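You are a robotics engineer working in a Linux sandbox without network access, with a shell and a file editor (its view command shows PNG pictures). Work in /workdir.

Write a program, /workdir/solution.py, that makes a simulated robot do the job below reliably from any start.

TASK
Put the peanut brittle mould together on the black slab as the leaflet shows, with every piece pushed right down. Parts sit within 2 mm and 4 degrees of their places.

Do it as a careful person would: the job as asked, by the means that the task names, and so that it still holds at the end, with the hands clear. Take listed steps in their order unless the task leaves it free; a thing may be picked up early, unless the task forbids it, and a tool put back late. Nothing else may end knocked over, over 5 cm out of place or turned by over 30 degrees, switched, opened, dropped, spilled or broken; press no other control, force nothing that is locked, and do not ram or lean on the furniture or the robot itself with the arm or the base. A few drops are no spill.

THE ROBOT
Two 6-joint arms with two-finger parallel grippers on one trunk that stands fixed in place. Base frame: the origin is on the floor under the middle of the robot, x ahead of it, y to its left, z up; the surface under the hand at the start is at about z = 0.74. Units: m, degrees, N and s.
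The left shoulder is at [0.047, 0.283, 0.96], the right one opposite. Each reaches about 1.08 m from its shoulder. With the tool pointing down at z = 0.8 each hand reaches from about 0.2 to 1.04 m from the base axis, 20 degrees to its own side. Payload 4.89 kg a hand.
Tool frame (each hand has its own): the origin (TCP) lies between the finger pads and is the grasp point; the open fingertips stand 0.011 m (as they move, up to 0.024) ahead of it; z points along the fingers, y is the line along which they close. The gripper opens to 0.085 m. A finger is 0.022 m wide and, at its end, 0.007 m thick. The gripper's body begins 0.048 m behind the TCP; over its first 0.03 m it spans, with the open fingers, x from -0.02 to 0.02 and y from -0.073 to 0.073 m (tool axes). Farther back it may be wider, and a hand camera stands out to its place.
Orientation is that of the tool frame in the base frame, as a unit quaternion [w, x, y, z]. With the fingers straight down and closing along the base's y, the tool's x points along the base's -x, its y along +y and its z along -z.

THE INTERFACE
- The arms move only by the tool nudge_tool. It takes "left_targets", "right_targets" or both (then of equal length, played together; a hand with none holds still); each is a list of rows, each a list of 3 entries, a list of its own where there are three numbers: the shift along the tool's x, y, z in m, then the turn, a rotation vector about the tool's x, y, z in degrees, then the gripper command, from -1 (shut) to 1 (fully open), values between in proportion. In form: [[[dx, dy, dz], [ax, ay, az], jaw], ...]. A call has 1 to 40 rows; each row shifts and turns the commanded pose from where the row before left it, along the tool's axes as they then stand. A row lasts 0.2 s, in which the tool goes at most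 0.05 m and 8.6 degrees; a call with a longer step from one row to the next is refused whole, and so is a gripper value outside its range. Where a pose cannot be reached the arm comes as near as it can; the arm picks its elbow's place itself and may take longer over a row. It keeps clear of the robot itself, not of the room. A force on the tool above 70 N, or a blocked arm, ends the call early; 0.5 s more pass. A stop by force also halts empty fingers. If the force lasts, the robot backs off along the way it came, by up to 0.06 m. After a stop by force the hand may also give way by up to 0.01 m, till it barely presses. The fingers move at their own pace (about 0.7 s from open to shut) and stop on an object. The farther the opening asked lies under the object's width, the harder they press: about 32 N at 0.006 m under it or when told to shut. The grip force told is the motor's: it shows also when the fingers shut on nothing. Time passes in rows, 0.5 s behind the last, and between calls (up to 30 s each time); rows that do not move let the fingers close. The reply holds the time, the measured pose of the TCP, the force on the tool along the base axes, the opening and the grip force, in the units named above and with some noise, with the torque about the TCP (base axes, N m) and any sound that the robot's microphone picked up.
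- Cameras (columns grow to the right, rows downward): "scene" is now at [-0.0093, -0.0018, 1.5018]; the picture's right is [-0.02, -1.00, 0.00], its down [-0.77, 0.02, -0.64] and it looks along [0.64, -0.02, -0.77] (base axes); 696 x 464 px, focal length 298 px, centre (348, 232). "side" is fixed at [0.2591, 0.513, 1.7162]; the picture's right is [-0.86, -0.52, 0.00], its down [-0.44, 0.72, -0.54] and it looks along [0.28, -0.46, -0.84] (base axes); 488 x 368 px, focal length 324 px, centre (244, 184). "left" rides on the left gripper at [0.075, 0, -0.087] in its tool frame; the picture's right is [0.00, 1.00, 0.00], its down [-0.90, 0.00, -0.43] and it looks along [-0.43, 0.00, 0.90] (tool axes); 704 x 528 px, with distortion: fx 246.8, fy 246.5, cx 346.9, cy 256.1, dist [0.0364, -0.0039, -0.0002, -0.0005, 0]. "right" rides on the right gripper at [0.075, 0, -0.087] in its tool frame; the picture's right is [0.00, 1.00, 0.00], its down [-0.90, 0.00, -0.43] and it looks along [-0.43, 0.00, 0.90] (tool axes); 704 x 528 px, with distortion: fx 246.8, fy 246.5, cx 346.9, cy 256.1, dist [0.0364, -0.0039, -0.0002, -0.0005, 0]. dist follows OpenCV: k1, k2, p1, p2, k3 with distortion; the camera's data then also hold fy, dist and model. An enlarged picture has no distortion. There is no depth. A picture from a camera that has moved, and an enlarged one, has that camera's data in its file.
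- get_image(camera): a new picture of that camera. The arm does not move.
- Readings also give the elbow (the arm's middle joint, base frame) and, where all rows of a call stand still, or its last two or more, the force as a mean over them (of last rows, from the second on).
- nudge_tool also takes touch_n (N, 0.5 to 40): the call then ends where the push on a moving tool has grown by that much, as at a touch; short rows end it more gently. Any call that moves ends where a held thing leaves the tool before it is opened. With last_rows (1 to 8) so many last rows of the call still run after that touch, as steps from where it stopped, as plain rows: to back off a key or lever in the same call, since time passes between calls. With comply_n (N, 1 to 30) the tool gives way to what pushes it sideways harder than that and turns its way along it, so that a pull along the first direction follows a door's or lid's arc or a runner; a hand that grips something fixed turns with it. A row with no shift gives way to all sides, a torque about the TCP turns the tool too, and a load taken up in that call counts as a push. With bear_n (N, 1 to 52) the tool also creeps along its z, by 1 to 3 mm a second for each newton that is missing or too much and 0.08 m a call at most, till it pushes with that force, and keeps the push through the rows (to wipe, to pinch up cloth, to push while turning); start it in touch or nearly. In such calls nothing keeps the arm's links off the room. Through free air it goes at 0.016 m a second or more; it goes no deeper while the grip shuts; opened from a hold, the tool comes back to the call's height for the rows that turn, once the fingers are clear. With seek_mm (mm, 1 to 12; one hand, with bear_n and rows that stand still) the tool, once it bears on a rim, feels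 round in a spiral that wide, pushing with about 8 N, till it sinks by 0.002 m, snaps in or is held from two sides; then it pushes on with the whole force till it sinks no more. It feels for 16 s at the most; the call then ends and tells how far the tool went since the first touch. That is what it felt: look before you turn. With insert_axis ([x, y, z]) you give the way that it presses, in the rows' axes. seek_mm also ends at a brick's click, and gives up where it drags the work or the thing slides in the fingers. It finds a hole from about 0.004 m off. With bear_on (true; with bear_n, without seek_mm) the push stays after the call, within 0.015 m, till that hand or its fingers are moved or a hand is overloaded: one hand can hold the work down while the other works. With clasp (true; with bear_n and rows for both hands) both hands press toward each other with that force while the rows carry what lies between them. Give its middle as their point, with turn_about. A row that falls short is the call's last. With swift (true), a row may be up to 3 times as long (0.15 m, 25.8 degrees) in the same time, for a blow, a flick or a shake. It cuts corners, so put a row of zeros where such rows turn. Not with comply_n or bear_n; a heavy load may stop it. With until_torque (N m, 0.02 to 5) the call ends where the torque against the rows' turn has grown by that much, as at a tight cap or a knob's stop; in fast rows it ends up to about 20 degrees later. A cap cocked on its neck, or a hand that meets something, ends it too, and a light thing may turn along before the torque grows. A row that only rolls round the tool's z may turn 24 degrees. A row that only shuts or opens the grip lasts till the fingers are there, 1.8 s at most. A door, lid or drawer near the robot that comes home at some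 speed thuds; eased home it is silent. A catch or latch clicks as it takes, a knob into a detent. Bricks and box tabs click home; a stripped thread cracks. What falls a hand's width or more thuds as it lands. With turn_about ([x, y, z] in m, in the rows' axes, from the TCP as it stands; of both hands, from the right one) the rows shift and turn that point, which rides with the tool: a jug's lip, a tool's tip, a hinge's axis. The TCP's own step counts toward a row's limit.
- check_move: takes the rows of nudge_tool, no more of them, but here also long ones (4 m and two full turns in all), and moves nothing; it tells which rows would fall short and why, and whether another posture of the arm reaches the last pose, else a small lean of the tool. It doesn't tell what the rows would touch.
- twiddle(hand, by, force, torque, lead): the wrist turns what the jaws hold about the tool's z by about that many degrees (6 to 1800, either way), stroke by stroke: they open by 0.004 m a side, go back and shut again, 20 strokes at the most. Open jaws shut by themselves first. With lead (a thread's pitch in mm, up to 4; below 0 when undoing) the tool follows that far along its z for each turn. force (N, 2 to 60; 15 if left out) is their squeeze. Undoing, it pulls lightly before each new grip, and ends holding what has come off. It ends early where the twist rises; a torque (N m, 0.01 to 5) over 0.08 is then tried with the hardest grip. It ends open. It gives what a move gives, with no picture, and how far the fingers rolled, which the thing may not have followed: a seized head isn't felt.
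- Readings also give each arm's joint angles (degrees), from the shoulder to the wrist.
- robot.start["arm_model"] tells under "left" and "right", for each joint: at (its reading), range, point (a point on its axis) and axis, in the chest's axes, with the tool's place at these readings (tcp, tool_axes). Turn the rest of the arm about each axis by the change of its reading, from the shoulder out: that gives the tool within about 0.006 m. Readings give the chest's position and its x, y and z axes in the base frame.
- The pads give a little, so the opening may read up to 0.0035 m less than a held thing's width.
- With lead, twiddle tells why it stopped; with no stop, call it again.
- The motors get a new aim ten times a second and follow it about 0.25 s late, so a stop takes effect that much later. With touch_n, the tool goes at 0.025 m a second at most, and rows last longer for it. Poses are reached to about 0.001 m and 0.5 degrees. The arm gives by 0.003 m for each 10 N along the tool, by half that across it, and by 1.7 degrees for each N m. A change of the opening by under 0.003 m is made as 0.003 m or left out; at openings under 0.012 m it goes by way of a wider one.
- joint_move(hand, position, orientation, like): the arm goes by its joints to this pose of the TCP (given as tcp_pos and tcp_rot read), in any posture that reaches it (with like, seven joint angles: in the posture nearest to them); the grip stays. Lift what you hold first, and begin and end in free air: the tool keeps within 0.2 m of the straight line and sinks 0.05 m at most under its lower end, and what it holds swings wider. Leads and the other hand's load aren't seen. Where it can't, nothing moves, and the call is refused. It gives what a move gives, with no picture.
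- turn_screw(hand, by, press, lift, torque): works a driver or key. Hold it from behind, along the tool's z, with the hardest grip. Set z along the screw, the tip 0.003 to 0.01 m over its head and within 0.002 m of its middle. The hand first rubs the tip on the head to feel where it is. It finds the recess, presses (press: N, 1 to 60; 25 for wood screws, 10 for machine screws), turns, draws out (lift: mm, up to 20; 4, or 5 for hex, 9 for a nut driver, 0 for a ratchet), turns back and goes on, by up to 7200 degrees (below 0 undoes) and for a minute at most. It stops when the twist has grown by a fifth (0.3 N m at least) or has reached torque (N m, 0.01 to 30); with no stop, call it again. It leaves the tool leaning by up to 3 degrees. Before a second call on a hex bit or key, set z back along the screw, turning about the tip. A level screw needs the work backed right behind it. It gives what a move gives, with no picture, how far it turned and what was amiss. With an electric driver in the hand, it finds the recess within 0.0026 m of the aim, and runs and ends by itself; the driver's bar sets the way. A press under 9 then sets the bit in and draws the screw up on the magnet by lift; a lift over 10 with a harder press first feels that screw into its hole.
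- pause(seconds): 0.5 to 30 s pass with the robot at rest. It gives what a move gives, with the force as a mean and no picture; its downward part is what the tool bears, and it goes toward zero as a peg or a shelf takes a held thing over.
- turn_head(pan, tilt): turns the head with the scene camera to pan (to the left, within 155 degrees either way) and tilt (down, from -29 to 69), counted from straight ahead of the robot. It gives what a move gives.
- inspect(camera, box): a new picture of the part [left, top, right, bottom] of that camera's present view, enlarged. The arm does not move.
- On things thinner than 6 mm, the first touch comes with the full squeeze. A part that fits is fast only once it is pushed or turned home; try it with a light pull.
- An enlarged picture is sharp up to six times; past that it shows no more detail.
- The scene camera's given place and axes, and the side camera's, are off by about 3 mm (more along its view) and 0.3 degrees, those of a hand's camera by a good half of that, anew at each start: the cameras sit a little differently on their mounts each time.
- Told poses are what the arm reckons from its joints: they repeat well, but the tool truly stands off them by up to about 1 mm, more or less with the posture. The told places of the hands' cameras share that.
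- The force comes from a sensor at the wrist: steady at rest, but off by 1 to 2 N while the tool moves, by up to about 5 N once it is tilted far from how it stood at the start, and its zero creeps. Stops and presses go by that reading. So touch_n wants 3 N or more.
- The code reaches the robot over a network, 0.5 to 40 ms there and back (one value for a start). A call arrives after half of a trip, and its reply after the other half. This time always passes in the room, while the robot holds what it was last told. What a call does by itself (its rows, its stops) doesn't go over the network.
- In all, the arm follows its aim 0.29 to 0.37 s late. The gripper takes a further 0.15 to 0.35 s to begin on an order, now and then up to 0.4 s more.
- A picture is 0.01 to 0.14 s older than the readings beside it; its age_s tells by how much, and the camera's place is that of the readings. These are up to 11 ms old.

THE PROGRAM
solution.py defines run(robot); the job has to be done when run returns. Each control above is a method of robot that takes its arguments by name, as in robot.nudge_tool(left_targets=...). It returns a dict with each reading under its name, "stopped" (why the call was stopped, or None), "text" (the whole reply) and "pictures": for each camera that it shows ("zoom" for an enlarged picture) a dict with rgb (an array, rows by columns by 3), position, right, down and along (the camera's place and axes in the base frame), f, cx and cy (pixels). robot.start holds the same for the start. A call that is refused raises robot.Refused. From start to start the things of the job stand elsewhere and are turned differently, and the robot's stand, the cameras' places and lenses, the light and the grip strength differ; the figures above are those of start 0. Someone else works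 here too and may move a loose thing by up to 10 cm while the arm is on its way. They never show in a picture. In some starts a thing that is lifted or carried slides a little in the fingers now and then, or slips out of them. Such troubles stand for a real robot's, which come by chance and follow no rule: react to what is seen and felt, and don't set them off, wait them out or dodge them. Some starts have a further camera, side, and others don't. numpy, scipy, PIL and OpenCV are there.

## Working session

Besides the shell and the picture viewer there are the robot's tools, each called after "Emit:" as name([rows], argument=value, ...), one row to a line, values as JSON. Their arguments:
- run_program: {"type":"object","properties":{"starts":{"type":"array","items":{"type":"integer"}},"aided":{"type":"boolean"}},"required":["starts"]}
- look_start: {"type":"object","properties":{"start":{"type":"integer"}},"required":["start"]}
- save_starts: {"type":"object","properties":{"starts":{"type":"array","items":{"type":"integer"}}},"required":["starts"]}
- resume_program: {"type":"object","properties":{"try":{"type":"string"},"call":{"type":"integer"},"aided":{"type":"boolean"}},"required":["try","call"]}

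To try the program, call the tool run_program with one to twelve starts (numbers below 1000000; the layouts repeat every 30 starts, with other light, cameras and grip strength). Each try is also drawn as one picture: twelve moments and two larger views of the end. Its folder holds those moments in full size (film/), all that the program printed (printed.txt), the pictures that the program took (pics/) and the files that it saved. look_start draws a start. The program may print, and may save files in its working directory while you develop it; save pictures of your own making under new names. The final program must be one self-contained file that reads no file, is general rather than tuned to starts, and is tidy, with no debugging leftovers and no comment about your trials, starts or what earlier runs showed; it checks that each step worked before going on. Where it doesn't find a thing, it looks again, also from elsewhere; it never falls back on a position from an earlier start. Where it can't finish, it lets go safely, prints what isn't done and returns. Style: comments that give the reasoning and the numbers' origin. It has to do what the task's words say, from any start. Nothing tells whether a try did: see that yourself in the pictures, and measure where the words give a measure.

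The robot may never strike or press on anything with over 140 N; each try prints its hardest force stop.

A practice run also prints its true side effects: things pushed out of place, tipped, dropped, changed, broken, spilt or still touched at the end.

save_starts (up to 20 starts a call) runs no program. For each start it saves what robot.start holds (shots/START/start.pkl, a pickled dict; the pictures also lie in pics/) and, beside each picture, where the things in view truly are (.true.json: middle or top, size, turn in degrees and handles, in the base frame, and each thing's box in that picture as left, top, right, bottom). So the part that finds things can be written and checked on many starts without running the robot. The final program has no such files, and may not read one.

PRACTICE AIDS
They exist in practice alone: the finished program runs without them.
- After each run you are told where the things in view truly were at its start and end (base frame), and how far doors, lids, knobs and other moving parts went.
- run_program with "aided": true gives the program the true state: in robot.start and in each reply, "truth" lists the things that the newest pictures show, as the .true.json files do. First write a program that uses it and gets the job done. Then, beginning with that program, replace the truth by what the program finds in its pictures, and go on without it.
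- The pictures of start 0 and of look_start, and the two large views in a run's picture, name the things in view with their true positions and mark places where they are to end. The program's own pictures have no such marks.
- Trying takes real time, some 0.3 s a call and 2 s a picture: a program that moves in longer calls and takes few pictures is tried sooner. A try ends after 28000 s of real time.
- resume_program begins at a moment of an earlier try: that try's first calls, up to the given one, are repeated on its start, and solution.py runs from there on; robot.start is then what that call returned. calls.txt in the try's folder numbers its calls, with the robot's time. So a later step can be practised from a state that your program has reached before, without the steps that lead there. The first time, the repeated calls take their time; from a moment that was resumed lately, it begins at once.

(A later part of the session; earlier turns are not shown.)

```bash
cd /workdir/dev; sed -n 290,560p src/g_job.py
```

```text
    def push_down(self, hand, down):
        """Push in one stroke; pushed slowly, a piece sticks at each end in turn and tips the rails."""
        # The 4 mm beyond the seat make some 13 N in the arm's give; at 18 N it would slide in the fingers.
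        z, start = down[2, 3], pose((*down[:2, 3], hand.pose[2, 3]), hand.pose[:3, :3])
        hand.play([shifted(start, Z * (z - 4 * MM - start[2, 3]) * part) for part in (0.5, 1)], rest=1)
        for width in (2, 3, 4):
            log('   pushed to', round((hand.pose[2, 3] - z) / MM, 1), hand.readings[hand.side + '_wrist_force'], true_held(self, hand))
            if hand.pose[2, 3] < z + 3 * MM:
                break
            # One end still stands on a rim.  Rows count from the commanded pose, so the push stays.
            eased = [hand.pose @ pose(np.array([0, width * part, -3]) * MM) for part in SWAY]
            hand.play(eased + [hand.pose], rest=2)

    def insert(self, hand, seat):
        """Feel the held piece into its guides, push it down and let go of it."""
        piece, down = hand.held, self.line_up(hand, seat)
        # First it is stood beside its guides.  That squares it in the fingers and tells its height.
        hand.move(down @ pose(seat.beside - (seat.rim + 8 * MM) * Z), step=4 * MM, touch_n=6)
        landed = hand.feel(-0.017 * Z, 9, MM)
        log('   landed', ((inverse(down) @ hand.pose)[:3, 3] / MM).round(1), turn_of((inverse(down) @ hand.pose)[:3, :3]).round(2), true_held(self, hand))
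        if landed:
            down = pose((*down[:2, 3], hand.pose[2, 3] - seat.rim), hand.pose[:3, :3])
            hand.shift(2 * MM * Z)
        # A long divider has two fits to find, one at a time: beside the walls' slots its notches are
        # felt onto the walls, then beside its notches its plain edge is felt into the slots.
        for offset in (seat.beside * Y, seat.beside * X) if piece.shape is LONG else (0 * X,):
            if offset[0]:  # moved across while astride the walls, it would drag them along
                hand.shift(5 * MM * Z)
            rim = down @ pose(offset - seat.rim * Z)
            aside = self.enter(hand, rim) if landed else None
            if aside is None and self.comes_free(hand, rim):
                raise Trouble(f"the {piece.shape.name} does not go in", self.slab.centre)
            felt = (inverse(down) @ hand.pose)[:3, 3] * (1, 1, 0) + (0 if aside is None else aside)
            down = down @ pose(felt * (offset == 0))
        if piece.shape is LONG:
            hand.move(pose((*down[:2, 3], hand.pose[2, 3]), hand.pose[:3, :3]), step=4 * MM, rest=2)
            log('   astride', ((inverse(down) @ hand.pose)[:3, 3] / MM).round(1), hand.readings[hand.side + '_wrist_force'], true_held(self, hand))
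        self.push_down(hand, down)
        piece.T, hand.held = self.target(seat), None
        self.seated[seat] = piece
        hand.set_opening(hand.gap + 0.013)
        hand.shift(0.045 * Z)

    # ----------------------------------------------------------------------------- pressing down

    def poise(self, hand, seat, along, height):
        """Take the shut fingertips over a piece, square across it; returns the TCP's z on its top."""
        place = self.slab.T @ seat.T
        tip = apply(place, (along, 0, HEIGHT / 2 + fingertip(0)))
        yaw = wrap(heading(place[:3, 1]) + 45 * hand.outward, 180) - 45 * hand.outward  # camera not inward
        hand.opening = 0
        self.travel(hand, *(pose(tip + height * Z, pointing(yaw + more)) for more in (0, 180)), rest=3)
        if hand.gap > 1.5 * MM:
            hand.set_opening(0)
        return tip[2]

    def press(self, hand, seat, along=0.0, start=0.035):
        """Touch a piece lightly, then press it, till that no longer moves it.

        Returns how far it stands above its place at the first and at the last light touch.
        """
        top = self.poise(hand, seat, along, start)

        def sink(force, step):
            hand.feel(Z * (top - 6 * MM - force * 0.3 * MM - hand.pose[2, 3]), force, step)
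            return hand.pose[2, 3] - top

        heights = []
        for force in (25, 40, 40):
            heights.append(sink(4, MM))
            pressed = sink(force, 1.5 * MM)
            log('   pressed', SEATS.index(seat), round(heights[-1] / MM, 1), round(pressed / MM, 1))
            hand.shift(max(heights[-1] - pressed, 0.012) * Z)
            if max(heights[-1] - pressed, pressed) < FLUSH:
                break
        return heights[0], heights[-1]

    def press_home(self, hand, seat):
        """Press on the middle, and if that is not enough near both ends; True if it is right down."""
        _, proud = self.press(hand, seat)
        if PROUD < proud < HEIGHT - 4 * MM:  # any higher, and it is not in its guides
            reach = seat.shape.half[0] - 0.032  # clear of the pieces that cross it
            proud = np.mean([self.press(hand, seat, along)[1] for along in (reach, -reach)])
        return abs(proud) < PROUD

    def hold_flat(self, hand, seat):
        """Bear on a wall's middle or on the near end of a rail; the push stays till the hand is moved."""
        place = (self.slab.T @ seat.T)[:3, :3]
        top = self.poise(hand, seat, 0.12 * hand.outward * np.sign(place[1, 0]) * (seat.shape is RAIL), 0.012)
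        # Straight down, but for 3 N outward, against the way that a rail tips.
        wanted = hand.load[0] + place @ (0, 3, 0) @ hand.pose[:3, :3]
        if not hand.feel(-0.02 * Z, 5, MM) or abs(hand.pose[2, 3] - top) > 6 * MM:
            raise Trouble(f"the {seat.shape.name} is not where it should be", self.slab.centre)
        log('   hold', SEATS.index(seat), hand.side, end=' ') or setattr(self, 'before', hand.pose)
        aside = np.zeros(3)
        for _ in range(3):  # a push makes the arm bend sideways too
            hand.play([hand.pose @ pose(aside)], rest=5, bear_n=45, bear_on=True)
            aside = GIVE * (hand.load[0] - wanted) * (1, 1, 0)
            if np.linalg.norm(aside) < MM:
                break
        log('sank', round((self.before - hand.pose)[2, 3] / MM, 1), (hand.load[0] - wanted).round(1), _)

    def level(self, seats):
        """Press pieces down while the other hand holds first one rail flat, then the other.

        A piece sticks in a rail's groove, so pushing it down can leave that rail tipped on its
        pins, by up to 4 degrees.  With the rail held flat the piece's middle then stands 5 mm high.
        """
        for hand in self.inmost_first():
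            self.travel(hand, pose((*self.slab.centre[:2] + (-0.02, 0.14 * hand.outward), TABLE_Z + 0.11), DOWN))
        own = {hand: [seat for seat in seats if self.hand_for(apply(self.slab.T, seat.T[:3, 3]) - MM * Y) is hand]
               for hand in self.hands}
        turns, calm = [(hand, rail) for hand in self.hands if own[hand] for rail in SEATS[:2]], 0
        for hand, rail in turns * 4:
            self.hold_flat(self.other(hand), rail)
            firsts, lasts = np.transpose([self.press(hand, seat, start=0.014) for seat in own[hand]])
            self.other(hand).shift(RELEASE * Z)
            # Whatever has moved may have upset the rest, so all other turns have to follow it in peace.
            calm = 0 if max(lasts) > PROUD else 1 if max(firsts - lasts) > FLUSH else calm + 1
            if calm == len(turns):
                return
        raise Trouble("the pieces do not stay down", self.slab.centre)

    # --------------------------------------------------------------------------------- the whole

    def prepare(self):
        self.spot_slab()
        for hand in self.hands:
            hand.calibrate()
        self.find_room(self.find_slab(self.left))
        self.find_slab(self.right)
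        for side, shapes in ((-1, (WALL, SHORT)), (1, (RAIL, LONG))):
            place = self.slab.centre + (0.02, 0.36 * side, 0)
            self.last_seen.update(dict.fromkeys(shapes, place))
            self.survey(place, (0.2, 0.23))
        self.prepared = True

    def install(self, seat):
        hand = next((hand for hand in self.hands if hand.held), None) or self.pick(seat)
        if hand is None:
            return
        while not ready_for_seat(hand.held.shape, hand.grip):
            hand = self.hand_over(hand)
        if hand.held.shape is not seat.shape or not self.reaches(hand, seat):
            self.put_away(hand)  # an earlier piece has come out again, or it is for the other hand
            return
        self.park(self.other(hand))
        self.insert(hand, seat)
        if not self.press_home(hand, seat):
            del self.seated[seat]
            raise Trouble(f"the {seat.shape.name} is not right down", self.slab.centre)
        if seat.shape is WALL or not self.next_seat():
            self.level([other for other in self.seated if other.bearer is RAIL])
            self.park(self.other(hand))
        view = self.view(hand, self.slab.centre + (-0.02, 0, 0.27), self.slab.centre + 0.02 * Z, (0.11, 0.16))
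        if self.check_mould([view]):
            raise Trouble("the mould is not as it should be", self.slab.centre)

    def put_away(self, hand):
        self.set_down(hand)
        self.loose.append(hand.held)
        hand.held = None
        self.back_off(hand)

    def back_off(self, hand):
        if hand.pose[2, 3] < TABLE_Z + 0.2:
            hand.set_opening(min(max(hand.gap + 0.012 * (hand.opening == 0), hand.opening), FULL_GAP))
            hand.move(hand.pose @ pose(-0.07 * Z))

    def mend_mould(self):
        """Look at the mould from three sides; what looks off is pressed, and given up if it feels off."""
        hand = self.hand_for(self.slab.centre)
        self.find_slab(hand)
        views = self.survey(self.slab.centre, (0.15, 0.19))
        for seat in self.check_mould(views):
            self.seated[seat].T = self.slab.T @ seat.T
            if not self.press_home(hand, seat):
                del self.seated[seat]
                self.last_seen[seat.shape] = self.slab.centre
        for seat, piece in itertools.product(SEATS, list(self.loose)):
            if seat not in self.seated and piece.shape is seat.shape and np.less(self.misfit(piece, seat), (3.5 * MM, 0.022)).all():
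                if self.press_home(hand, seat):
                    self.loose.remove(piece)
                    self.seated[seat], piece.T = piece, self.slab.T @ seat.T

    def recover(self, where):
        """Get the hands clear, and look again at the place of a trouble."""
        for hand in sorted(self.hands, key=lambda hand: bool(hand.held)):
            if hand.held:
                self.lift(hand)
            else:
                self.back_off(hand)
        for hand in self.inmost_first():
            self.park(hand)
        if where is None:
            return
        holder = next((hand for hand in self.hands if hand.held), None)
        if holder and ready_for_seat(holder.held.shape, holder.grip):
            self.set_down(holder)
            self.lift(holder)
        elif holder:
            self.put_away(holder)
            holder = None
        if np.linalg.norm((where - self.slab.centre)[:2]) < 0.1:
            self.mend_mould()
        elif not holder:
            self.survey(where)

    def next_seat(self):
        return next((seat for seat in SEATS if seat not in self.seated), None)

    def assemble(self):
        """Work through the seats; a trouble is met by a new look and a new try, six times in a row."""
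        trouble, tries, most = None, 0, 0
        while tries < 7:
            try:
                if not self.prepared:
                    self.prepare()
                elif trouble:
                    self.recover(getattr(trouble, "where", None))
                trouble = None
                if self.next_seat():
                    self.install(self.next_seat())
                if len(self.seated) > most:
                    tries, most = -1, len(self.seated)
                if not self.next_seat():
                    self.mend_mould()
                if not self.next_seat():
                    return None
            except (Trouble, self.robot.Refused) as caught:
                log('TROUBLE', caught)
                trouble = caught
                if getattr(trouble, "where", None) is not None and self.prepared and self.next_seat():
                    self.last_seen[self.next_seat().shape] = trouble.where
            tries += 1
        return trouble or Trouble("a piece does not stay in its seat")

    def withdraw(self):
        """Lay down what is still held and take the hands away."""
        for hand in sorted(self.hands, key=lambda hand: bool(hand.held)):
            try:
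                if hand.held:
                    self.lift(hand)
                    self.put_away(hand)
                else:
                    self.back_off(hand)
                if self.slab:
                    self.park(hand)
            except (Trouble, self.robot.Refused) as trouble:
                print(f"The {hand.side} hand could not withdraw: {trouble}")


def run(robot):
    job = Job(robot)
    trouble = job.assemble()
    job.withdraw()
    if trouble:
        print(f"Not done, since {trouble}.  Not in the mould:",
              ", ".join(seat.shape.name for seat in SEATS if seat not in job.seated) or "nothing")
```

```bash
cd /workdir/dev; cat src/c_vision.py
```

```text
# --------------------------------------------------------------------------------------- vision

def camera_pose(picture):
    left, _, right = np.linalg.svd(np.column_stack([picture[k] for k in ("right", "down", "along")]))
    return pose(picture["position"], left @ right)


class View:
    """A picture without distortion, with its camera's pose and its edge pixels."""

    def __init__(self, picture, correction=np.eye(4), hidden_by=(), cast=1.0):
        self.T = camera_pose(picture) @ correction
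        self.f, self.middle = picture["f"], np.array([picture["cx"], picture["cy"]]) - 0.5
        rgb = (np.asarray(picture["rgb"]) / cast).astype(np.float32)
        self.size = np.array(rgb.shape[1::-1])
        self.rgb = cv2.GaussianBlur(rgb, (0, 0), 1.0)
        self.free = np.zeros(rgb.shape[:2], np.uint8)
        self.free[3:-3, 3:-3] = 1
        for T, half in hidden_by:
            uv, depth = self.project(apply(T, CORNERS * (half + MM)))
            if (depth > 0.01).sum() > 2:
                cv2.fillConvexPoly(self.free, cv2.convexHull(uv[depth > 0.01].round().astype(np.int32)), 0)
        self.find_edge_pixels()

    @property
    def eye(self):
        return self.T[:3, 3]

    def project(self, points):
        local = (points - self.eye) @ self.T[:3, :3]
        return self.middle + self.f * local[..., :2] / np.maximum(local[..., 2:], 1e-3), local[..., 2]

    def rays(self, uv):
        return unit(np.concatenate([(uv - self.middle) / self.f, np.ones_like(uv[..., :1])], -1)) @ self.T[:3, :3].T

    def at(self, image, uv):
        column, row = np.moveaxis(np.clip(np.rint(uv), 0, self.size - 1).astype(np.intp), -1, 0)
        return image[row, column]

    def find_edge_pixels(self):
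        # Logarithms make an edge's strength independent of the light; hue counts more than
        # brightness since wood on wood differs mostly in hue and shadows mostly in brightness.
        r, g, b = cv2.split(np.log(self.rgb + 20))
        self.tint = cv2.GaussianBlur(np.dstack([r - g, g - b]), (0, 0), 0.7)
        channels = (r + g + b) / 3, 1.2 * self.tint[..., 0], 0.7 * self.tint[..., 1]
        gx, gy = (np.array([cv2.Scharr(c, -1, i, 1 - i) / 32 for c in channels]) for i in (1, 0))
        xx, xy, yy = (gx * gx).sum(0), (gx * gy).sum(0), (gy * gy).sum(0)
        angle = np.arctan2(2 * xy, xx - yy) / 2
        slope = np.sqrt((xx + yy + np.hypot(xx - yy, 2 * xy)) / 2)
        nx, ny = np.cos(angle), np.sin(angle)
        v, u = np.indices(slope.shape, np.float32)
        ahead, behind = (cv2.remap(slope, u + s * nx, v + s * ny, cv2.INTER_LINEAR) for s in (1, -1))
        floor = max(2.5 * np.median(slope), 0.008)  # most pixels hold nothing but grain
        ridge = (slope > floor) & (slope >= ahead) & (slope > behind) & (self.free > 0)
        ridge[0, 0] = True
        offset = (ahead - behind)[ridge] / (2 * (2 * slope - ahead - behind)[ridge] + 1e-9)
        self.edge_normal = np.column_stack([nx[ridge], ny[ridge]])
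        self.edge_at = np.column_stack([u[ridge], v[ridge]]) + self.edge_normal * offset[:, None]
        self.edge_strength = slope[ridge] ** 2 / (slope[ridge] ** 2 + 0.032 ** 2)  # wood grain: 0.015
        _, labels = cv2.distanceTransformWithLabels((~ridge).astype(np.uint8), cv2.DIST_L2, 5,
                                                    labelType=cv2.DIST_LABEL_PIXEL)
        self.nearest_edge = labels - 1

    def locate(self, points, directions):
        """Pixel, picture normal and pixels per metre of edge points."""
        uv, depth = self.project(points)
        run = self.project(points + directions * MM)[0] - uv
        return uv, unit(run[..., ::-1] * (1, -1) + 1e-9), self.f / np.maximum(depth, 1e-3)

    def edge_near(self, uv, normal):
        """The nearest edge pixel: its offset along the normal, and how well it suits that edge."""
        index = self.at(self.nearest_edge, uv)
        to = self.edge_at[index] - uv
        offset = (to * normal).sum(-1)
        aside = (to * to).sum(-1) - offset ** 2
        agreement = (self.edge_normal[index] * normal).sum(-1) ** 2
        return offset, self.edge_strength[index] * agreement ** 6 * (aside < 2.5)

    def response(self, uv, normal, slack):
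        """From 0 to 1: whether the picture has an edge here, within `slack` pixels."""
        offset, suits = self.edge_near(uv, normal)
        return suits * np.exp(-0.5 * (offset / slack) ** 2)

    def overhead(self, z, centre, half, cell):
        """The level plane at z seen from above: colours, where they are valid, and the places."""
        axes = [np.arange(c - h, c + h, cell) for c, h in zip(centre, half)]
        places = np.stack(np.broadcast_arrays(axes[0][None], axes[1][:, None], z), -1)
        uv = self.project(places)[0].astype(np.float32)
        return cv2.remap(self.rgb, uv, None, cv2.INTER_LINEAR), self.at(self.free, uv) > 0, places


def hidden(points, eye, bodies):
    """Which points have a body between them and the eye."""
    result = np.zeros(len(points), bool)
    for body in (body for body in bodies if body.shape.boxes):
        start, ends = apply(inverse(body.T), eye), apply(inverse(body.T), points)
        centres, halves = (np.array(v) for v in zip(*[(T[:3, 3], half) for T, half in body.shape.boxes]))
        low, high = centres - halves, centres + halves
        # Shrunk a little, so that a body doesn't hide the edges that it merely touches.
        inset = 0.2 * MM + body.shape.rounding
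        low[:, 1:] += inset
        high[:, 1:] -= inset
        low[:, 0] += inset
        high[:, 0] -= inset

        def crosses(low, high, ends):
            a, b = ((side[:, None] - start) / (ends - start + 1e-12) for side in (low, high))
            enter, leave = np.minimum(a, b).max(-1), np.maximum(a, b).min(-1)
            return ((enter < leave) & (enter < 1) & (leave > 0)).any(0)

        near = np.flatnonzero(crosses(low.min(0)[None], high.max(0)[None], ends))
        result[near] |= crosses(low, high, ends[near])
    return result


def visible_edges(body, view, others=(), anywhere=False):
    """The body's edge points that the view should show, in its own frame, and their directions."""
    point, direction, a, b = np.moveaxis(body.shape.edges, 1, 0)
    sight = unit(apply(inverse(body.T), view.eye) - point)
    facing_a, facing_b = (sight * a).sum(1) > 0, (sight * b).sum(1) > 0
    keep = (facing_a | facing_b) & (np.abs((sight * direction).sum(1)) < 0.9)
    if body.shape.rounding:  # a rounded edge is sharp only in outline, where the ray grazes it
        keep &= facing_a != facing_b
        out = unit(np.cross(sight, direction))
        out *= np.sign((out * (a + b)).sum(1))[:, None]
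        point = point + body.shape.rounding * (out - a - b)
    world = apply(body.T, point)
    keep &= anywhere | (view.at(view.free, view.project(world)[0]) > 0)
    keep[keep] = ~hidden(world[keep], view.eye, [body, *(o for o in others if o is not body)])
    return point[keep], direction[keep]


# How far things may be off in a fit: mm along, then degrees about, their own axes.
FIXED = (0.001,) * 6
ON_TABLE = (10, 10, 0.01, 0.001, 0.001, 3)
GUESSED = (3, 2, 2, 6, 1.5, 1.5)
SURVEYED = (3, 2, 2, 0.5, 1, 1.5)
SEATED = (0.7, 0.7, 0.01, 0.01, 0.01, 0.3)  # heights are felt far better than they are seen
UNMOVED = (0.1, 0.1, 0.001, 0.001, 0.001, 0.05)
ARM_ERROR = (1, 1, 1, 0.12, 0.12, 0.12)


def fit(bodies, views, others=(), reach=3 * MM, cameras=()):
    """Move bodies (and cameras) till their edges lie on the pictures' edges.

    bodies are (body, sigma) pairs and cameras (view, sigma) pairs, with sigmas as above.
    Each model point is drawn to all edge pixels within reach, ever more to the nearest.
    Returns the correction found for each camera.
    """
    movers, sigmas = zip(*bodies, *cameras)
    sigma = np.concatenate([np.r_[np.array(s[:3]) * MM, np.radians(s[3:])] for s in sigmas])
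    first = [thing.T for thing in movers]
    state = np.zeros(len(sigma))
    scene = [*others, *(body for body, _ in bodies if body not in others)]
    widths = np.geomspace(reach / 2, 0.1 * MM, 7)
    for stage, width in enumerate(widths):
        if stage % 3 == 0:
            seen = [(i, view, *visible_edges(body, view, scene))
                    for i, (body, _) in enumerate(bodies) for view in views]
        terms = []
        for i, view, point, direction in seen:
            if not len(point):
                continue
            T = bodies[i][0].T
            world = apply(T, point)
            uv, normal, scale = view.locate(world, direction @ T[:3, :3].T)
            blur = np.hypot(width * scale, 0.6)
            steps = 1.5 * np.arange(-int(blur.max() * 1.7) - 1, int(blur.max() * 1.7) + 2)
            offset, suits = view.edge_near(uv[:, None] + steps[:, None] * normal[:, None], normal[:, None])
            # How the pixel moves along the normal as the point moves: `pull`, in the base frame.
            pull = np.column_stack([normal, -((uv - view.middle) * normal).sum(1) / view.f])
            pull = scale[:, None] * pull @ view.T[:3, :3].T
            J = np.zeros((len(point), len(sigma)))
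            blocks = [(i, T, 1)] + [(k, view.T, -1) for k, thing in enumerate(movers) if thing is view]
            for k, frame, sign in blocks:
                J[:, 6 * k:6 * k + 3] = sign * pull @ frame[:3, :3]
                J[:, 6 * k + 3:6 * k + 6] = sign * np.cross(world - frame[:3, 3], pull) @ frame[:3, :3]
            terms.append((J, offset + steps, suits * (np.abs(offset) <= 0.75), blur, 0.4 * MM * scale + 0.4))
        step = np.zeros(len(sigma))
        for _ in range(5):
            H, g = np.diag(sigma ** -2.0), -state / sigma ** 2
            for J, offset, suits, blur, noise in terms:
                share = suits * np.exp(-0.5 * ((offset - (J @ step)[:, None]) / blur[:, None]) ** 2)
                share /= (share.sum(1, keepdims=True) + 0.15) * noise[:, None] ** 2
                H += J.T @ (J * share.sum(1)[:, None])
                g += J.T @ (share * offset).sum(1)
            step = np.linalg.solve(H, g)
        state += step
        changes = [pose(s[:3], turn(np.degrees(s[3:]))) for s in state.reshape(-1, 6)]
        for thing, T, change in zip(movers, first, changes):
            thing.T = T @ change
    return changes[len(bodies):]


def edge_responses(body, views, others=()):
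    """How well each visible edge point is met, and whether its edge runs across the body."""
    responses, across = [np.zeros(0)], [np.zeros(0, bool)]
    for view in views:
        point, direction = visible_edges(body, view, others)
        uv, normal, scale = view.locate(apply(body.T, point), direction @ body.T[:3, :3].T)
        responses.append(view.response(uv, normal, np.hypot(0.35 * MM * scale, 0.7)))
        across.append(np.abs(direction[:, 0]) < 0.9)
    return np.concatenate(responses), np.concatenate(across)


def support(body, views, others=()):
    """The mean edge response along the body and across it."""
    response, across = edge_responses(body, views, others)
    return tuple(response[part].sum() / (part.sum() + 3) for part in (~across, across))


def blackness(rgb, valid):
    """Much darker than the table, which fills most of the picture, and not brown."""
    r, g, _ = np.moveaxis(np.log((rgb + 5) / np.median(rgb[valid] + 5, axis=0)), -1, 0)
    return np.clip((-g - 0.25) / 0.25, 0, 1) * np.clip((0.3 - (r - g)) / 0.1, 0, 1)


def yellowness(rgb, valid):
    """Pale wood has far less blue than green, unlike table, slab and paper."""
    tint = np.log((rgb[..., 1] + 5) / (rgb[..., 2] + 5))
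    return np.clip((tint - np.median(tint[valid]) - 0.08) / 0.15, 0, 1)


def find_plate(view, shape, likeness, centre, half):
    """Find the slab or a board as the rectangle that is alike inside and unlike around it."""
    cell = 4 * MM
    rgb, valid, places = view.overhead(TABLE_Z + 2 * shape.half[2], centre, half, cell)
    image = np.where(valid, likeness(rgb, valid), 0.3).astype(np.float32)
    grid = np.moveaxis(np.mgrid[-52:53, -52:53][::-1] * cell, 0, -1)
    best = (0, None)
    for yaw in range(-180, 0, 3):
        outside = (np.abs(grid @ turn(Z * yaw)[:2, :2]) - shape.half[:2]).max(-1)
        inner, rim, ring = outside < 0, (outside < 0) & (outside > -0.02), (outside > 0) & (outside < 0.02)
        kernel = (inner / inner.sum() + rim / rim.sum()) / 2 - ring / ring.sum()
        score = cv2.filter2D(image, -1, kernel.astype(np.float32), borderType=cv2.BORDER_CONSTANT)
        if score.max() > best[0]:
            spot = places[np.unravel_index(score.argmax(), score.shape)]
            best = (score.max(), Body(shape, pose(spot - shape.half[2] * Z, turn(Z * yaw))))
    return best[1] if best[0] > 0.4 else None


def free_table(view, start, axis, length, half_width):
    """The x or y at which the green table top ends, going from `start` along that base axis."""
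    cell, window = 2 * MM, 40
    way = np.eye(2)[axis]
    rgb, valid, places = view.overhead(TABLE_Z, start[:2] + way * length / 2,
                                       way * length / 2 + way[::-1] * half_width, cell)
    green, valid, places = (np.moveaxis(a, 1 - axis, 0) for a in (np.log(rgb + 5) @ (-0.7, 1, -0.3), valid, places))
    rows = np.flatnonzero(valid.sum(1) > 10)
    profile = np.array([np.median(green[row, valid[row]]) for row in rows])
    # The long windows pass over a piece that lies across the way, the short ones place the step.
    drops = [np.median(profile[max(i - window, 0):i]) - np.median(profile[i:i + window])
             + profile[i - 5:i].mean() - profile[i:i + 5].mean() for i in range(8, len(rows) - 15)]
    return places[rows[8 + np.argmax(drops)], 0, axis] if drops and max(drops) > 0.05 else None
```

```bash
cd /workdir/dev; cat src/d_find.py; cat hook.py; cat build.py
```

```text
# ------------------------------------------------------------------------------- finding pieces
# Pieces stand in racks, lean on boards, lie on their sides or have been dropped, so nothing is
# assumed about their poses: every straight edge in space is tried as a long edge of every piece.

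def straight_edges(view):
    """End pixels of the picture's straight edges, by Hough voting; slots and grooves are bridged."""
    at, normal = view.edge_at, view.edge_normal
    bins = (np.rint(2 * heading(normal.T))[:, None] + np.arange(-14, 15)).astype(int) % 360
    angle = np.radians(bins / 2)
    distance = np.cos(angle) * at[:, :1] + np.sin(angle) * at[:, 1:]
    cells = bins * 1200 + np.rint(distance / 1.5).astype(int) + 600
    votes, unused, found = np.zeros(360 * 1200), np.ones(len(at), bool), []
    np.add.at(votes, cells, view.edge_strength[:, None])

    def line_through(points):
        run, middle = cv2.fitLine(points.astype(np.float32), cv2.DIST_L2, 0, 0.01, 0.01).reshape(2, 2)
        return middle, run, run[::-1] * (1, -1)

    while votes.max() > 10:
        voters = on = unused & (cells == votes.argmax()).any(1)
        for _ in range(2):
            middle, run, across = line_through(at[on])
            on = voters | unused & (np.abs((at - middle) @ across) < 1) & (np.abs(normal @ across) > 0.94)
        points = at[on][np.argsort(at[on] @ run)]
        for part in np.split(points, 1 + np.flatnonzero(np.diff(points @ run) > 18)):
            if len(part) > 25:
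                middle, run, _ = line_through(part)
                found.append(middle + np.outer((part[[0, -1]] - middle) @ run, run))
        np.subtract.at(votes, cells[on], view.edge_strength[on, None])
        unused &= ~on
    return np.reshape(found, (-1, 2, 2))


def line_responses(view, starts, ends, slack=0.9):
    """The mean edge response along each of many stretches in space."""
    points = starts[:, None] + np.linspace(0.03, 0.97, 24)[:, None] * (ends - starts)[:, None]
    uv, normal, _ = view.locate(points, unit(ends - starts)[:, None])
    return (view.response(uv, normal, slack) * (view.at(view.free, uv) > 0)).mean(1)


def lines_in_space(views):
    """Stretches just above the table that all views show as an edge, the best first."""
    rays = [view.rays(straight_edges(view)) for view in views]
    found = [np.zeros((0, 2, 3))]
    for a, b in itertools.combinations(range(len(views)), 2):
        i, j = np.indices((len(rays[a]), len(rays[b]))).reshape(2, -1)
        sights, eyes = (rays[a][i], rays[b][j]), (views[a].eye, views[b].eye)
        planes = [unit(np.cross(sight[:, 0], sight[:, 1])) for sight in sights]
        run = np.cross(*planes) + 1e-12
        ends = np.concatenate([
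            eyes[k] + sights[k] * (planes[1 - k] @ (eyes[1 - k] - eyes[k]))[:, None, None]
            / (sights[k] @ planes[1 - k][..., None] + 1e-12) for k in (0, 1)], axis=1)
        order = np.argsort((ends * run[:, None]).sum(-1), axis=1)
        shared = np.take_along_axis(ends, order[:, 1:3, None], axis=1)  # what both views show of it
        found.append(shared[(np.linalg.norm(run, axis=1) > 0.15) & (np.abs(unit(run)[:, 2]) < 0.6)
                            & (order[:, 0] // 2 != order[:, 1] // 2)
                            & (np.abs(shared[..., 2] - (TABLE_Z + 0.042)).max(1) < 0.045)])
    found = np.concatenate(found)
    length = np.linalg.norm(found[:, 1] - found[:, 0], axis=1)
    responses = np.array([line_responses(view, found[:, 0], found[:, 1]) for view in views])
    worth = np.minimum(length, 0.12) * (responses.mean(0) + responses.min(0)) * (length > 0.04)
    return found[[k for k in np.argsort(-worth) if worth[k] > 0.03]]


def pieces_along(line, shapes, views):
    """Poses of the shapes that have the line as a long edge and their other long edges on edges too."""
    run, middle = unit(line[1] - line[0]), line.mean(0)
    level = unit(np.cross(Z, run))
    rolls = np.arange(0, 180, 7.5)
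    frames = np.array([turn(run * roll) @ np.column_stack([run, level, np.cross(run, level)]) for roll in rolls])
    signs = CORNERS[:4] * (0, 1, 1)
    offsets, profiles = np.arange(-36, 36.1, 0.5) * MM, []
    for view in views:  # to one view all lines along `run` differ only in how far aside they seem
        aside = unit(np.cross(run, middle - view.eye))
        profiles.append((aside, line_responses(view, *(end + np.outer(offsets, aside) for end in line))))
    for shape in shapes:
        corners = (signs * shape.half) @ frames.transpose(0, 2, 1)  # by roll and corner
        edges = middle + corners[:, None] - corners[:, :, None]     # by roll, the line's corner and corner
        score = np.where(np.abs(wrap(rolls, 90)) < 1, 0.4, 0)[:, None]
        for view, (aside, profile) in zip(views, profiles):
            sight, ahead = edges - view.eye, np.cross(aside, run)
            shown = ((sight @ frames[:, None]) * signs < 0).any(-1)
            seems = (sight @ aside) / (sight @ ahead) * ((middle - view.eye) @ ahead)
            score = score + (shown * (np.interp(seems, offsets, profile) - 0.25)).sum(-1)
        score[edges[..., 2].min(-1) - abs(line[1, 2] - line[0, 2]) / 2 < TABLE_Z - 3 * MM] = -np.inf
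        for _ in range(2):
            roll, corner = np.unravel_index(score.argmax(), score.shape)
            if score[roll, corner] < 0.8:
                break
            score[np.abs(wrap(rolls - rolls[roll], 180)) < 20, corner] = -np.inf
            for flip in (0, 180):
                yield Body(shape, pose(middle - corners[roll, corner], frames[roll] @ turn(X * flip)))


def slide(body, views, reach):
    """Shift the body lengthwise, by up to `reach`, to where its edges are met best; tells how well."""
    steps = np.arange(0, reach, 2.2 / views[0].locate(body.centre, X)[2])  # about two pixels each
    shifts = np.r_[steps, -steps[1:]][:, None] * body.T[:3, 0]
    score, count = -0.03 * np.linalg.norm(shifts, axis=1) / MM * (reach < 0.01), 0
    for view in views:
        point, direction = visible_edges(body, view, anywhere=True)
        some = (np.arange(len(point)) % 2 == 0) | (np.abs(direction[:, 0]) < 0.9)
        point, direction = apply(body.T, point[some]), direction[some] @ body.T[:3, :3].T
        count += len(point)
        normal, uv = view.locate(point, direction)[1], view.project(point + shifts[:, None])[0]
        score += ((view.response(uv, normal, 1.3) - 0.25) * (view.at(view.free, uv) > 0)).sum(1)
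    body.T = shifted(body.T, shifts[score.argmax()])
    return score.max() / count


def slide_to_end(piece, view):
    """Shift a held piece lengthwise till its end under the camera is where the picture darkens most."""
    out = np.sign(apply(inverse(piece.T), view.eye)[0]) * piece.T[:3, 0]
    shifts = np.arange(-7, 7.1, 0.25)[:, None] * MM * out
    # A wooden end face is as bright as the top, so there the edge that seems farthest out counts.
    edges = piece.centre + piece.shape.half[0] * out + np.outer((1, -1)[:1 + piece.shape.wooden], piece.T[:3, 2] * HEIGHT / 2)
    edge = max(edges, key=lambda edge: unit(edge - view.eye) @ out)
    # In red, wood stands out from the slab; in blue, steel from both.
    light = view.at(view.rgb, view.project(edge + shifts)[0])[:, 0 if piece.shape.wooden else 2]
    fall = light[:-4] - light[4:]
    if fall.max() > 0.15 * light[0]:
        piece.T = shifted(piece.T, shifts[2 + fall.argmax()])


def square_up(body):
    """The roll of a thin piece shows poorly; within a few degrees of a face, it rests on that face."""
    off = wrap(heading(body.T[2, 2:0:-1]), 90)
    if abs(off) < 8:
        body.T = body.T @ pose(R=turn(-off * X))
    return abs(off) < 8


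def material(body, views, others=()):
    """How much of the body has its material's colour.  Steel mirrors, so only its top counts."""
    shares = []
    grid = np.column_stack([np.linspace(-0.92, 0.92, 20), np.tile((0.5, -0.5), 10), np.tile((0.5, -0.5), 10)])
    for view in views:
        for axis, side in itertools.product((1, 2), (-1, 1)):
            normal = side * body.T[:3, axis]
            if normal @ unit(view.eye - body.centre) > 0.3 and (body.shape.wooden or normal[2] > 0.7):
                points = apply(body.T, np.where(np.arange(3) == axis, side, grid) * body.shape.half)
                uv = view.project(points[~hidden(points, view.eye, others)])[0]
                red, yellow = view.at(view.tint, uv[view.at(view.free, uv) > 0]).T
                # The pieces' wood has about (0.35, 0.32), the boards (0.19, 0.33), steel (0, 0).
                shares += list(np.clip((red - 0.8 * yellow + 0.02) / 0.05, 0, 1) * np.clip(red / 0.07 - 1, 0, 1)
                               if body.shape.wooden else np.clip((0.26 - np.hypot(red, yellow)) / 0.1, 0, 1))
    return sum(shares) / (len(shares) + 1)


def merit(body, views, others):
    """Edge points met count for a pose and those missed against it; so does how it would rest."""
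    response, across = edge_responses(body, views, others)
    gap = clearance(body.boxes(), [TABLE] + [part for other in others if other is not body for part in other.boxes()])
    if gap < -3 * MM or (response[~across] - 0.3).sum() <= 0 or (response[across] - 0.08).sum() <= 0:
        return 0.0
    roll = abs(heading(body.T[2, 2:0:-1]))
    rests = (1 if gap < 3 * MM else 0.7) * np.interp(abs(wrap(roll, 90)), (3, 12, 20), (1, 0.88, 0.65))
    if roll > 135 and not body.shape.wooden:  # thin steel stands only in a rack or seat, right side up
        rests *= 0.7
    score = (response - 0.2).sum() / len(views) / np.sqrt(body.shape.half[0] / MM)
    return rests * material(body, views, others) ** 2 * score


def on_body(line, body, within=2.5 * MM):
    points = apply(inverse(body.T), line[0] + np.array([[0.2], [0.8]]) * (line[1] - line[0]))
    return np.all(np.abs(points) < body.shape.half + within)


def alike(a, b):
    """Whether two guesses would come to the same when slid and fitted."""
    relative = inverse(a.T) @ b.T
    notched = 1 if a.shape is RAIL else 2
    return (a.shape is b.shape and abs(relative[0, 0]) > 0.9997 and relative[notched, notched] > 0.99
            and np.all(np.abs(relative[:3, 3]) < (0.02, 1.5 * MM, 1.5 * MM)))


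def unexplained(view, known):
    """The view without the known bodies' edges: two dividers side by side outline a third, lying flat."""
    taken = np.zeros_like(view.free)
    for body in known:
        point, direction = visible_edges(body, view, known)
        strokes = view.project(apply(body.T, point[:, None] + direction[:, None] * [[-2 * MM], [2 * MM]]))[0]
        cv2.polylines(taken, strokes.round().astype(np.int32), False, 1, 2)
    rest = copy.copy(view)
    rest.edge_strength = view.edge_strength * (view.at(taken, view.edge_at) == 0)
    return rest


SURE, LIKELY = 6.5, 3.3  # merits: pieces in plain view reach 5 and more, shadows and grain up to 3


def find_pieces(views, shapes, known):
    """All pieces of these shapes that the views show among the known bodies, each with its merit."""
    candidates, tried, sure = [], [], list(known)
    views = [unexplained(view, known) for view in views]
    for line in lines_in_space(views)[:200]:
        if any(on_body(line, body) for body in sure):
            continue
        length, first = np.linalg.norm(line[1] - line[0]), len(candidates)
        for body in pieces_along(line, [shape for shape in shapes if length < 2 * shape.half[0] + 0.03], views):
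            if any(alike(body, other) for other in tried) or material(body, views) < 0.45:
                continue
            tried.append(Body(body.shape, body.T))
            if slide(body, views, abs(body.shape.half[0] - length / 2) + 0.012) > 0.08:
                fit([(body, GUESSED)], views, known)
                if square_up(body):
                    fit([(body, SURVEYED)], views, known, 2 * MM)
                body.merit = merit(body, views, known)
                candidates.append(body)
        sure += [body for body in candidates[first:] if body.merit > SURE]
    found = []
    for body in sorted(candidates, key=lambda body: -body.merit):
        if body.merit > LIKELY and all(clearance(body.boxes(), other.boxes()) > -1.5 * MM for other in found):
            found.append(body)
    return found




# ---- development hook: records every reply, logs to a file
import pickle as _pk, time as _tm, builtins as _bi, traceback as _tb
_run=run
def log(*a,end='\n'):
    with open('log.txt','a') as f: _bi.print('[%d]'%NCALL,*a,file=f,end=end)
def show(b):
    R=b.T[:3,:3]
    return '%-13s %s yaw %7.2f pitch %5.2f roll %6.2f'%(b.shape.name,(b.centre*1000).round(1),heading(R[:,0]),np.degrees(np.arcsin(R[2,0])),np.degrees(np.arctan2(R[2,1],R[2,2])))
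_K=[]
def state(job):
    d=lambda b:(b.shape.name,b.T.copy())
    return dict(slab=d(job.slab),boards=[d(b) for b in job.boards.values()],leaflet=job.leaflet,loose=[d(b) for b in job.loose],seated={SEATS.index(k):d(b) for k,b in job.seated.items()},room=job.room,
        hands={h.side:dict(correction=h.correction,y_limit=h.chain.y_limit,opening=h.opening,held=h.held and d(h.held),grip=h.grip,pose=h.pose) for h in job.hands})
def keep(tag,views,job):
    _K.append(dict(tag=tag,call=NCALL,views=[(v._n,v.T.copy(),v._hid,v._cast) for v in views],state=state(job)))
_vi=View.__init__
def _vinit(s,picture,correction=np.eye(4),hidden_by=(),cast=1.0):
    _vi(s,picture,correction,hidden_by,cast); s._n=NCALL; s._hid=list(hidden_by); s._cast=cast
View.__init__=_vinit
class _Rec:
    def __init__(s,r): s._r=r; s.start=r.start; s.Refused=r.Refused; s.calls=[('start',{},s._strip(r.start))]; s.t=0
    def _strip(s,d):
        d=dict(d); d['pictures']={k:{a:b for a,b in v.items() if a!='rgb'} for k,v in d.get('pictures',{}).items()}; return d
    def __getattr__(s,n):
        def f(**k):
            snapshot(); r=getattr(s._r,n)(**k); s.calls.append((n,k,s._strip(r))); s.t=r.get('time_s',s.t)
            global NCALL; NCALL=len(s.calls)-1
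            if r.get('stopped') and 'as much as was asked' not in r['stopped']: log('      STOP t',s.t,r['stopped'][:110])
            return r
        return f
NCALL=0
def run(robot):
    rec=_Rec(robot); t=_tm.time(); c=_tm.process_time()
    try: _run(rec)
    except Exception: log(_tb.format_exc()); raise
    finally:
        _pk.dump(rec.calls,open('calls.pkl','wb')); _pk.dump(_K,open('keep.pkl','wb')); _pk.dump(_SNAP,open('snap.pkl','wb')); log('real',round(_tm.time()-t),'cpu',round(_tm.process_time()-c),'sim',rec.t)

# ---- snapshots of the job, one before each call, for resuming
import io as _io
_NAMED=lambda:{**{('shape',s.name):s for s in (RAIL,WALL,LONG,SHORT,SLAB,RAIL_BOARD,DIVIDER_BOARD)},**{('seat',i):s for i,s in enumerate(SEATS)}}
_JOB=[];_SNAP={}
_wi=Workplace.__init__
def _winit(s,robot): _wi(s,robot); _JOB[:]=[s]
Workplace.__init__=_winit
def snapshot():
    if not _JOB: return
    j=_JOB[0]; ids={id(v):k for k,v in _NAMED().items()}
    class P(_pk.Pickler):
        def persistent_id(s,o):
            if id(o) in ids: return ids[id(o)]
            if o is j.robot: return ('robot',)
            if isinstance(o,type) and o.__name__ in('Body','Hand','Chain','Job','Workplace'): return ('class',o.__name__)
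            if isinstance(o,np.ndarray) and o.ndim==3 and o.dtype==np.uint8: return ('rgb',o.shape)
    f=_io.BytesIO(); P(f).dump(j); _SNAP[NCALL]=f.getvalue()
def restore(data,robot):
    named=_NAMED()
    class U(_pk.Unpickler):
        def persistent_load(s,k): return robot if k[0]=='robot' else globals()[k[1]] if k[0]=='class' else np.zeros(k[1],np.uint8) if k[0]=='rgb' else named[k]
    j=U(_io.BytesIO(data)).load(); _JOB[:]=[j]
    for h in j.hands:
        if not hasattr(h.chain,'y_limit'): h.chain.y_limit=h.y_limit+0.008
    return j

# ---- truth after each look at the mould (aided runs)
_cm=Workplace.check_mould
def _check(s,views):
    out=_cm(s,views); T=s.robot.calls[-1][2].get('truth')
    slab=[t for t in T or [] if t['name']=='stone slab']
    if slab:
        F=inverse(pose(slab[0]['centre'],s.slab.T[:3,:3])); txt=[]
        for t in T:
            p=apply(F,t['centre'])
            if t['name'].split()[-1] in('rail','wall','divider') and abs(p[0])<.17 and abs(p[1])<.12:
                seat=min((k for k in SEATS if k.shape.name in t['name']),key=lambda k:np.linalg.norm(k.T[:2,3]-p[:2]))
                d=(p[:2]-seat.T[:2,3])/MM
                txt.append((SEATS.index(seat),'%s%d(%.0f %.0f %.0f t%s)'%(seat.shape.name[0],SEATS.index(seat),*d,t['centre'][2]*1000-772,t['tilt'])))
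        log('   TRUE',slab[0]['centre'][:2],*[x for _,x in sorted(txt)])
    return out
Workplace.check_mould=_check

# ---- true height of the held piece and of the neighbours that are off (aided runs)
def true_held(job,hand):
    T=job.robot.calls[-1][2].get('truth')
    if not T or not hand.held: return ''
    F=inverse(job.slab.T); t=min((t for t in T if t['name'].endswith(hand.held.shape.name)),key=lambda t:np.linalg.norm(np.array(t['centre'])-hand.pose[:3,3]),default=None)
    if t is None: return ''
    z=lambda t:[round(z*1000)-758 for z in t['foot_top_z']]
    return 'true %s %s'%(z(t),''.join('%s%d:%d '%(o['name'][0],o['tilt']%180,z(o)[1]) for o in T if o is not t and o['name'].split()[-1] in('rail','wall') and np.abs(apply(F,o['centre'])[:2]).max()<.12 and (z(o)[1]>29 or (o['name'][0]=='g' and 1<o['tilt']%180<179))))
"""build.py [extra.py]: development build; build.py final: strips the log/keep lines and the hook"""
import glob,sys,re
src=''.join(open(f).read() for f in sorted(glob.glob('/workdir/dev/src/*.py')))
if sys.argv[1:]==['final']:
    src=''.join(l for l in src.splitlines(True) if not re.match(r'\s*(log|keep)\(',l))
else:
    src+=''.join(open('/workdir/dev/'+f).read() for f in sys.argv[1:])+open('/workdir/dev/hook.py').read()
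compile(src,'solution.py','exec'); open('/workdir/solution.py','w').write(src); print(len(src.splitlines()),'lines')
```

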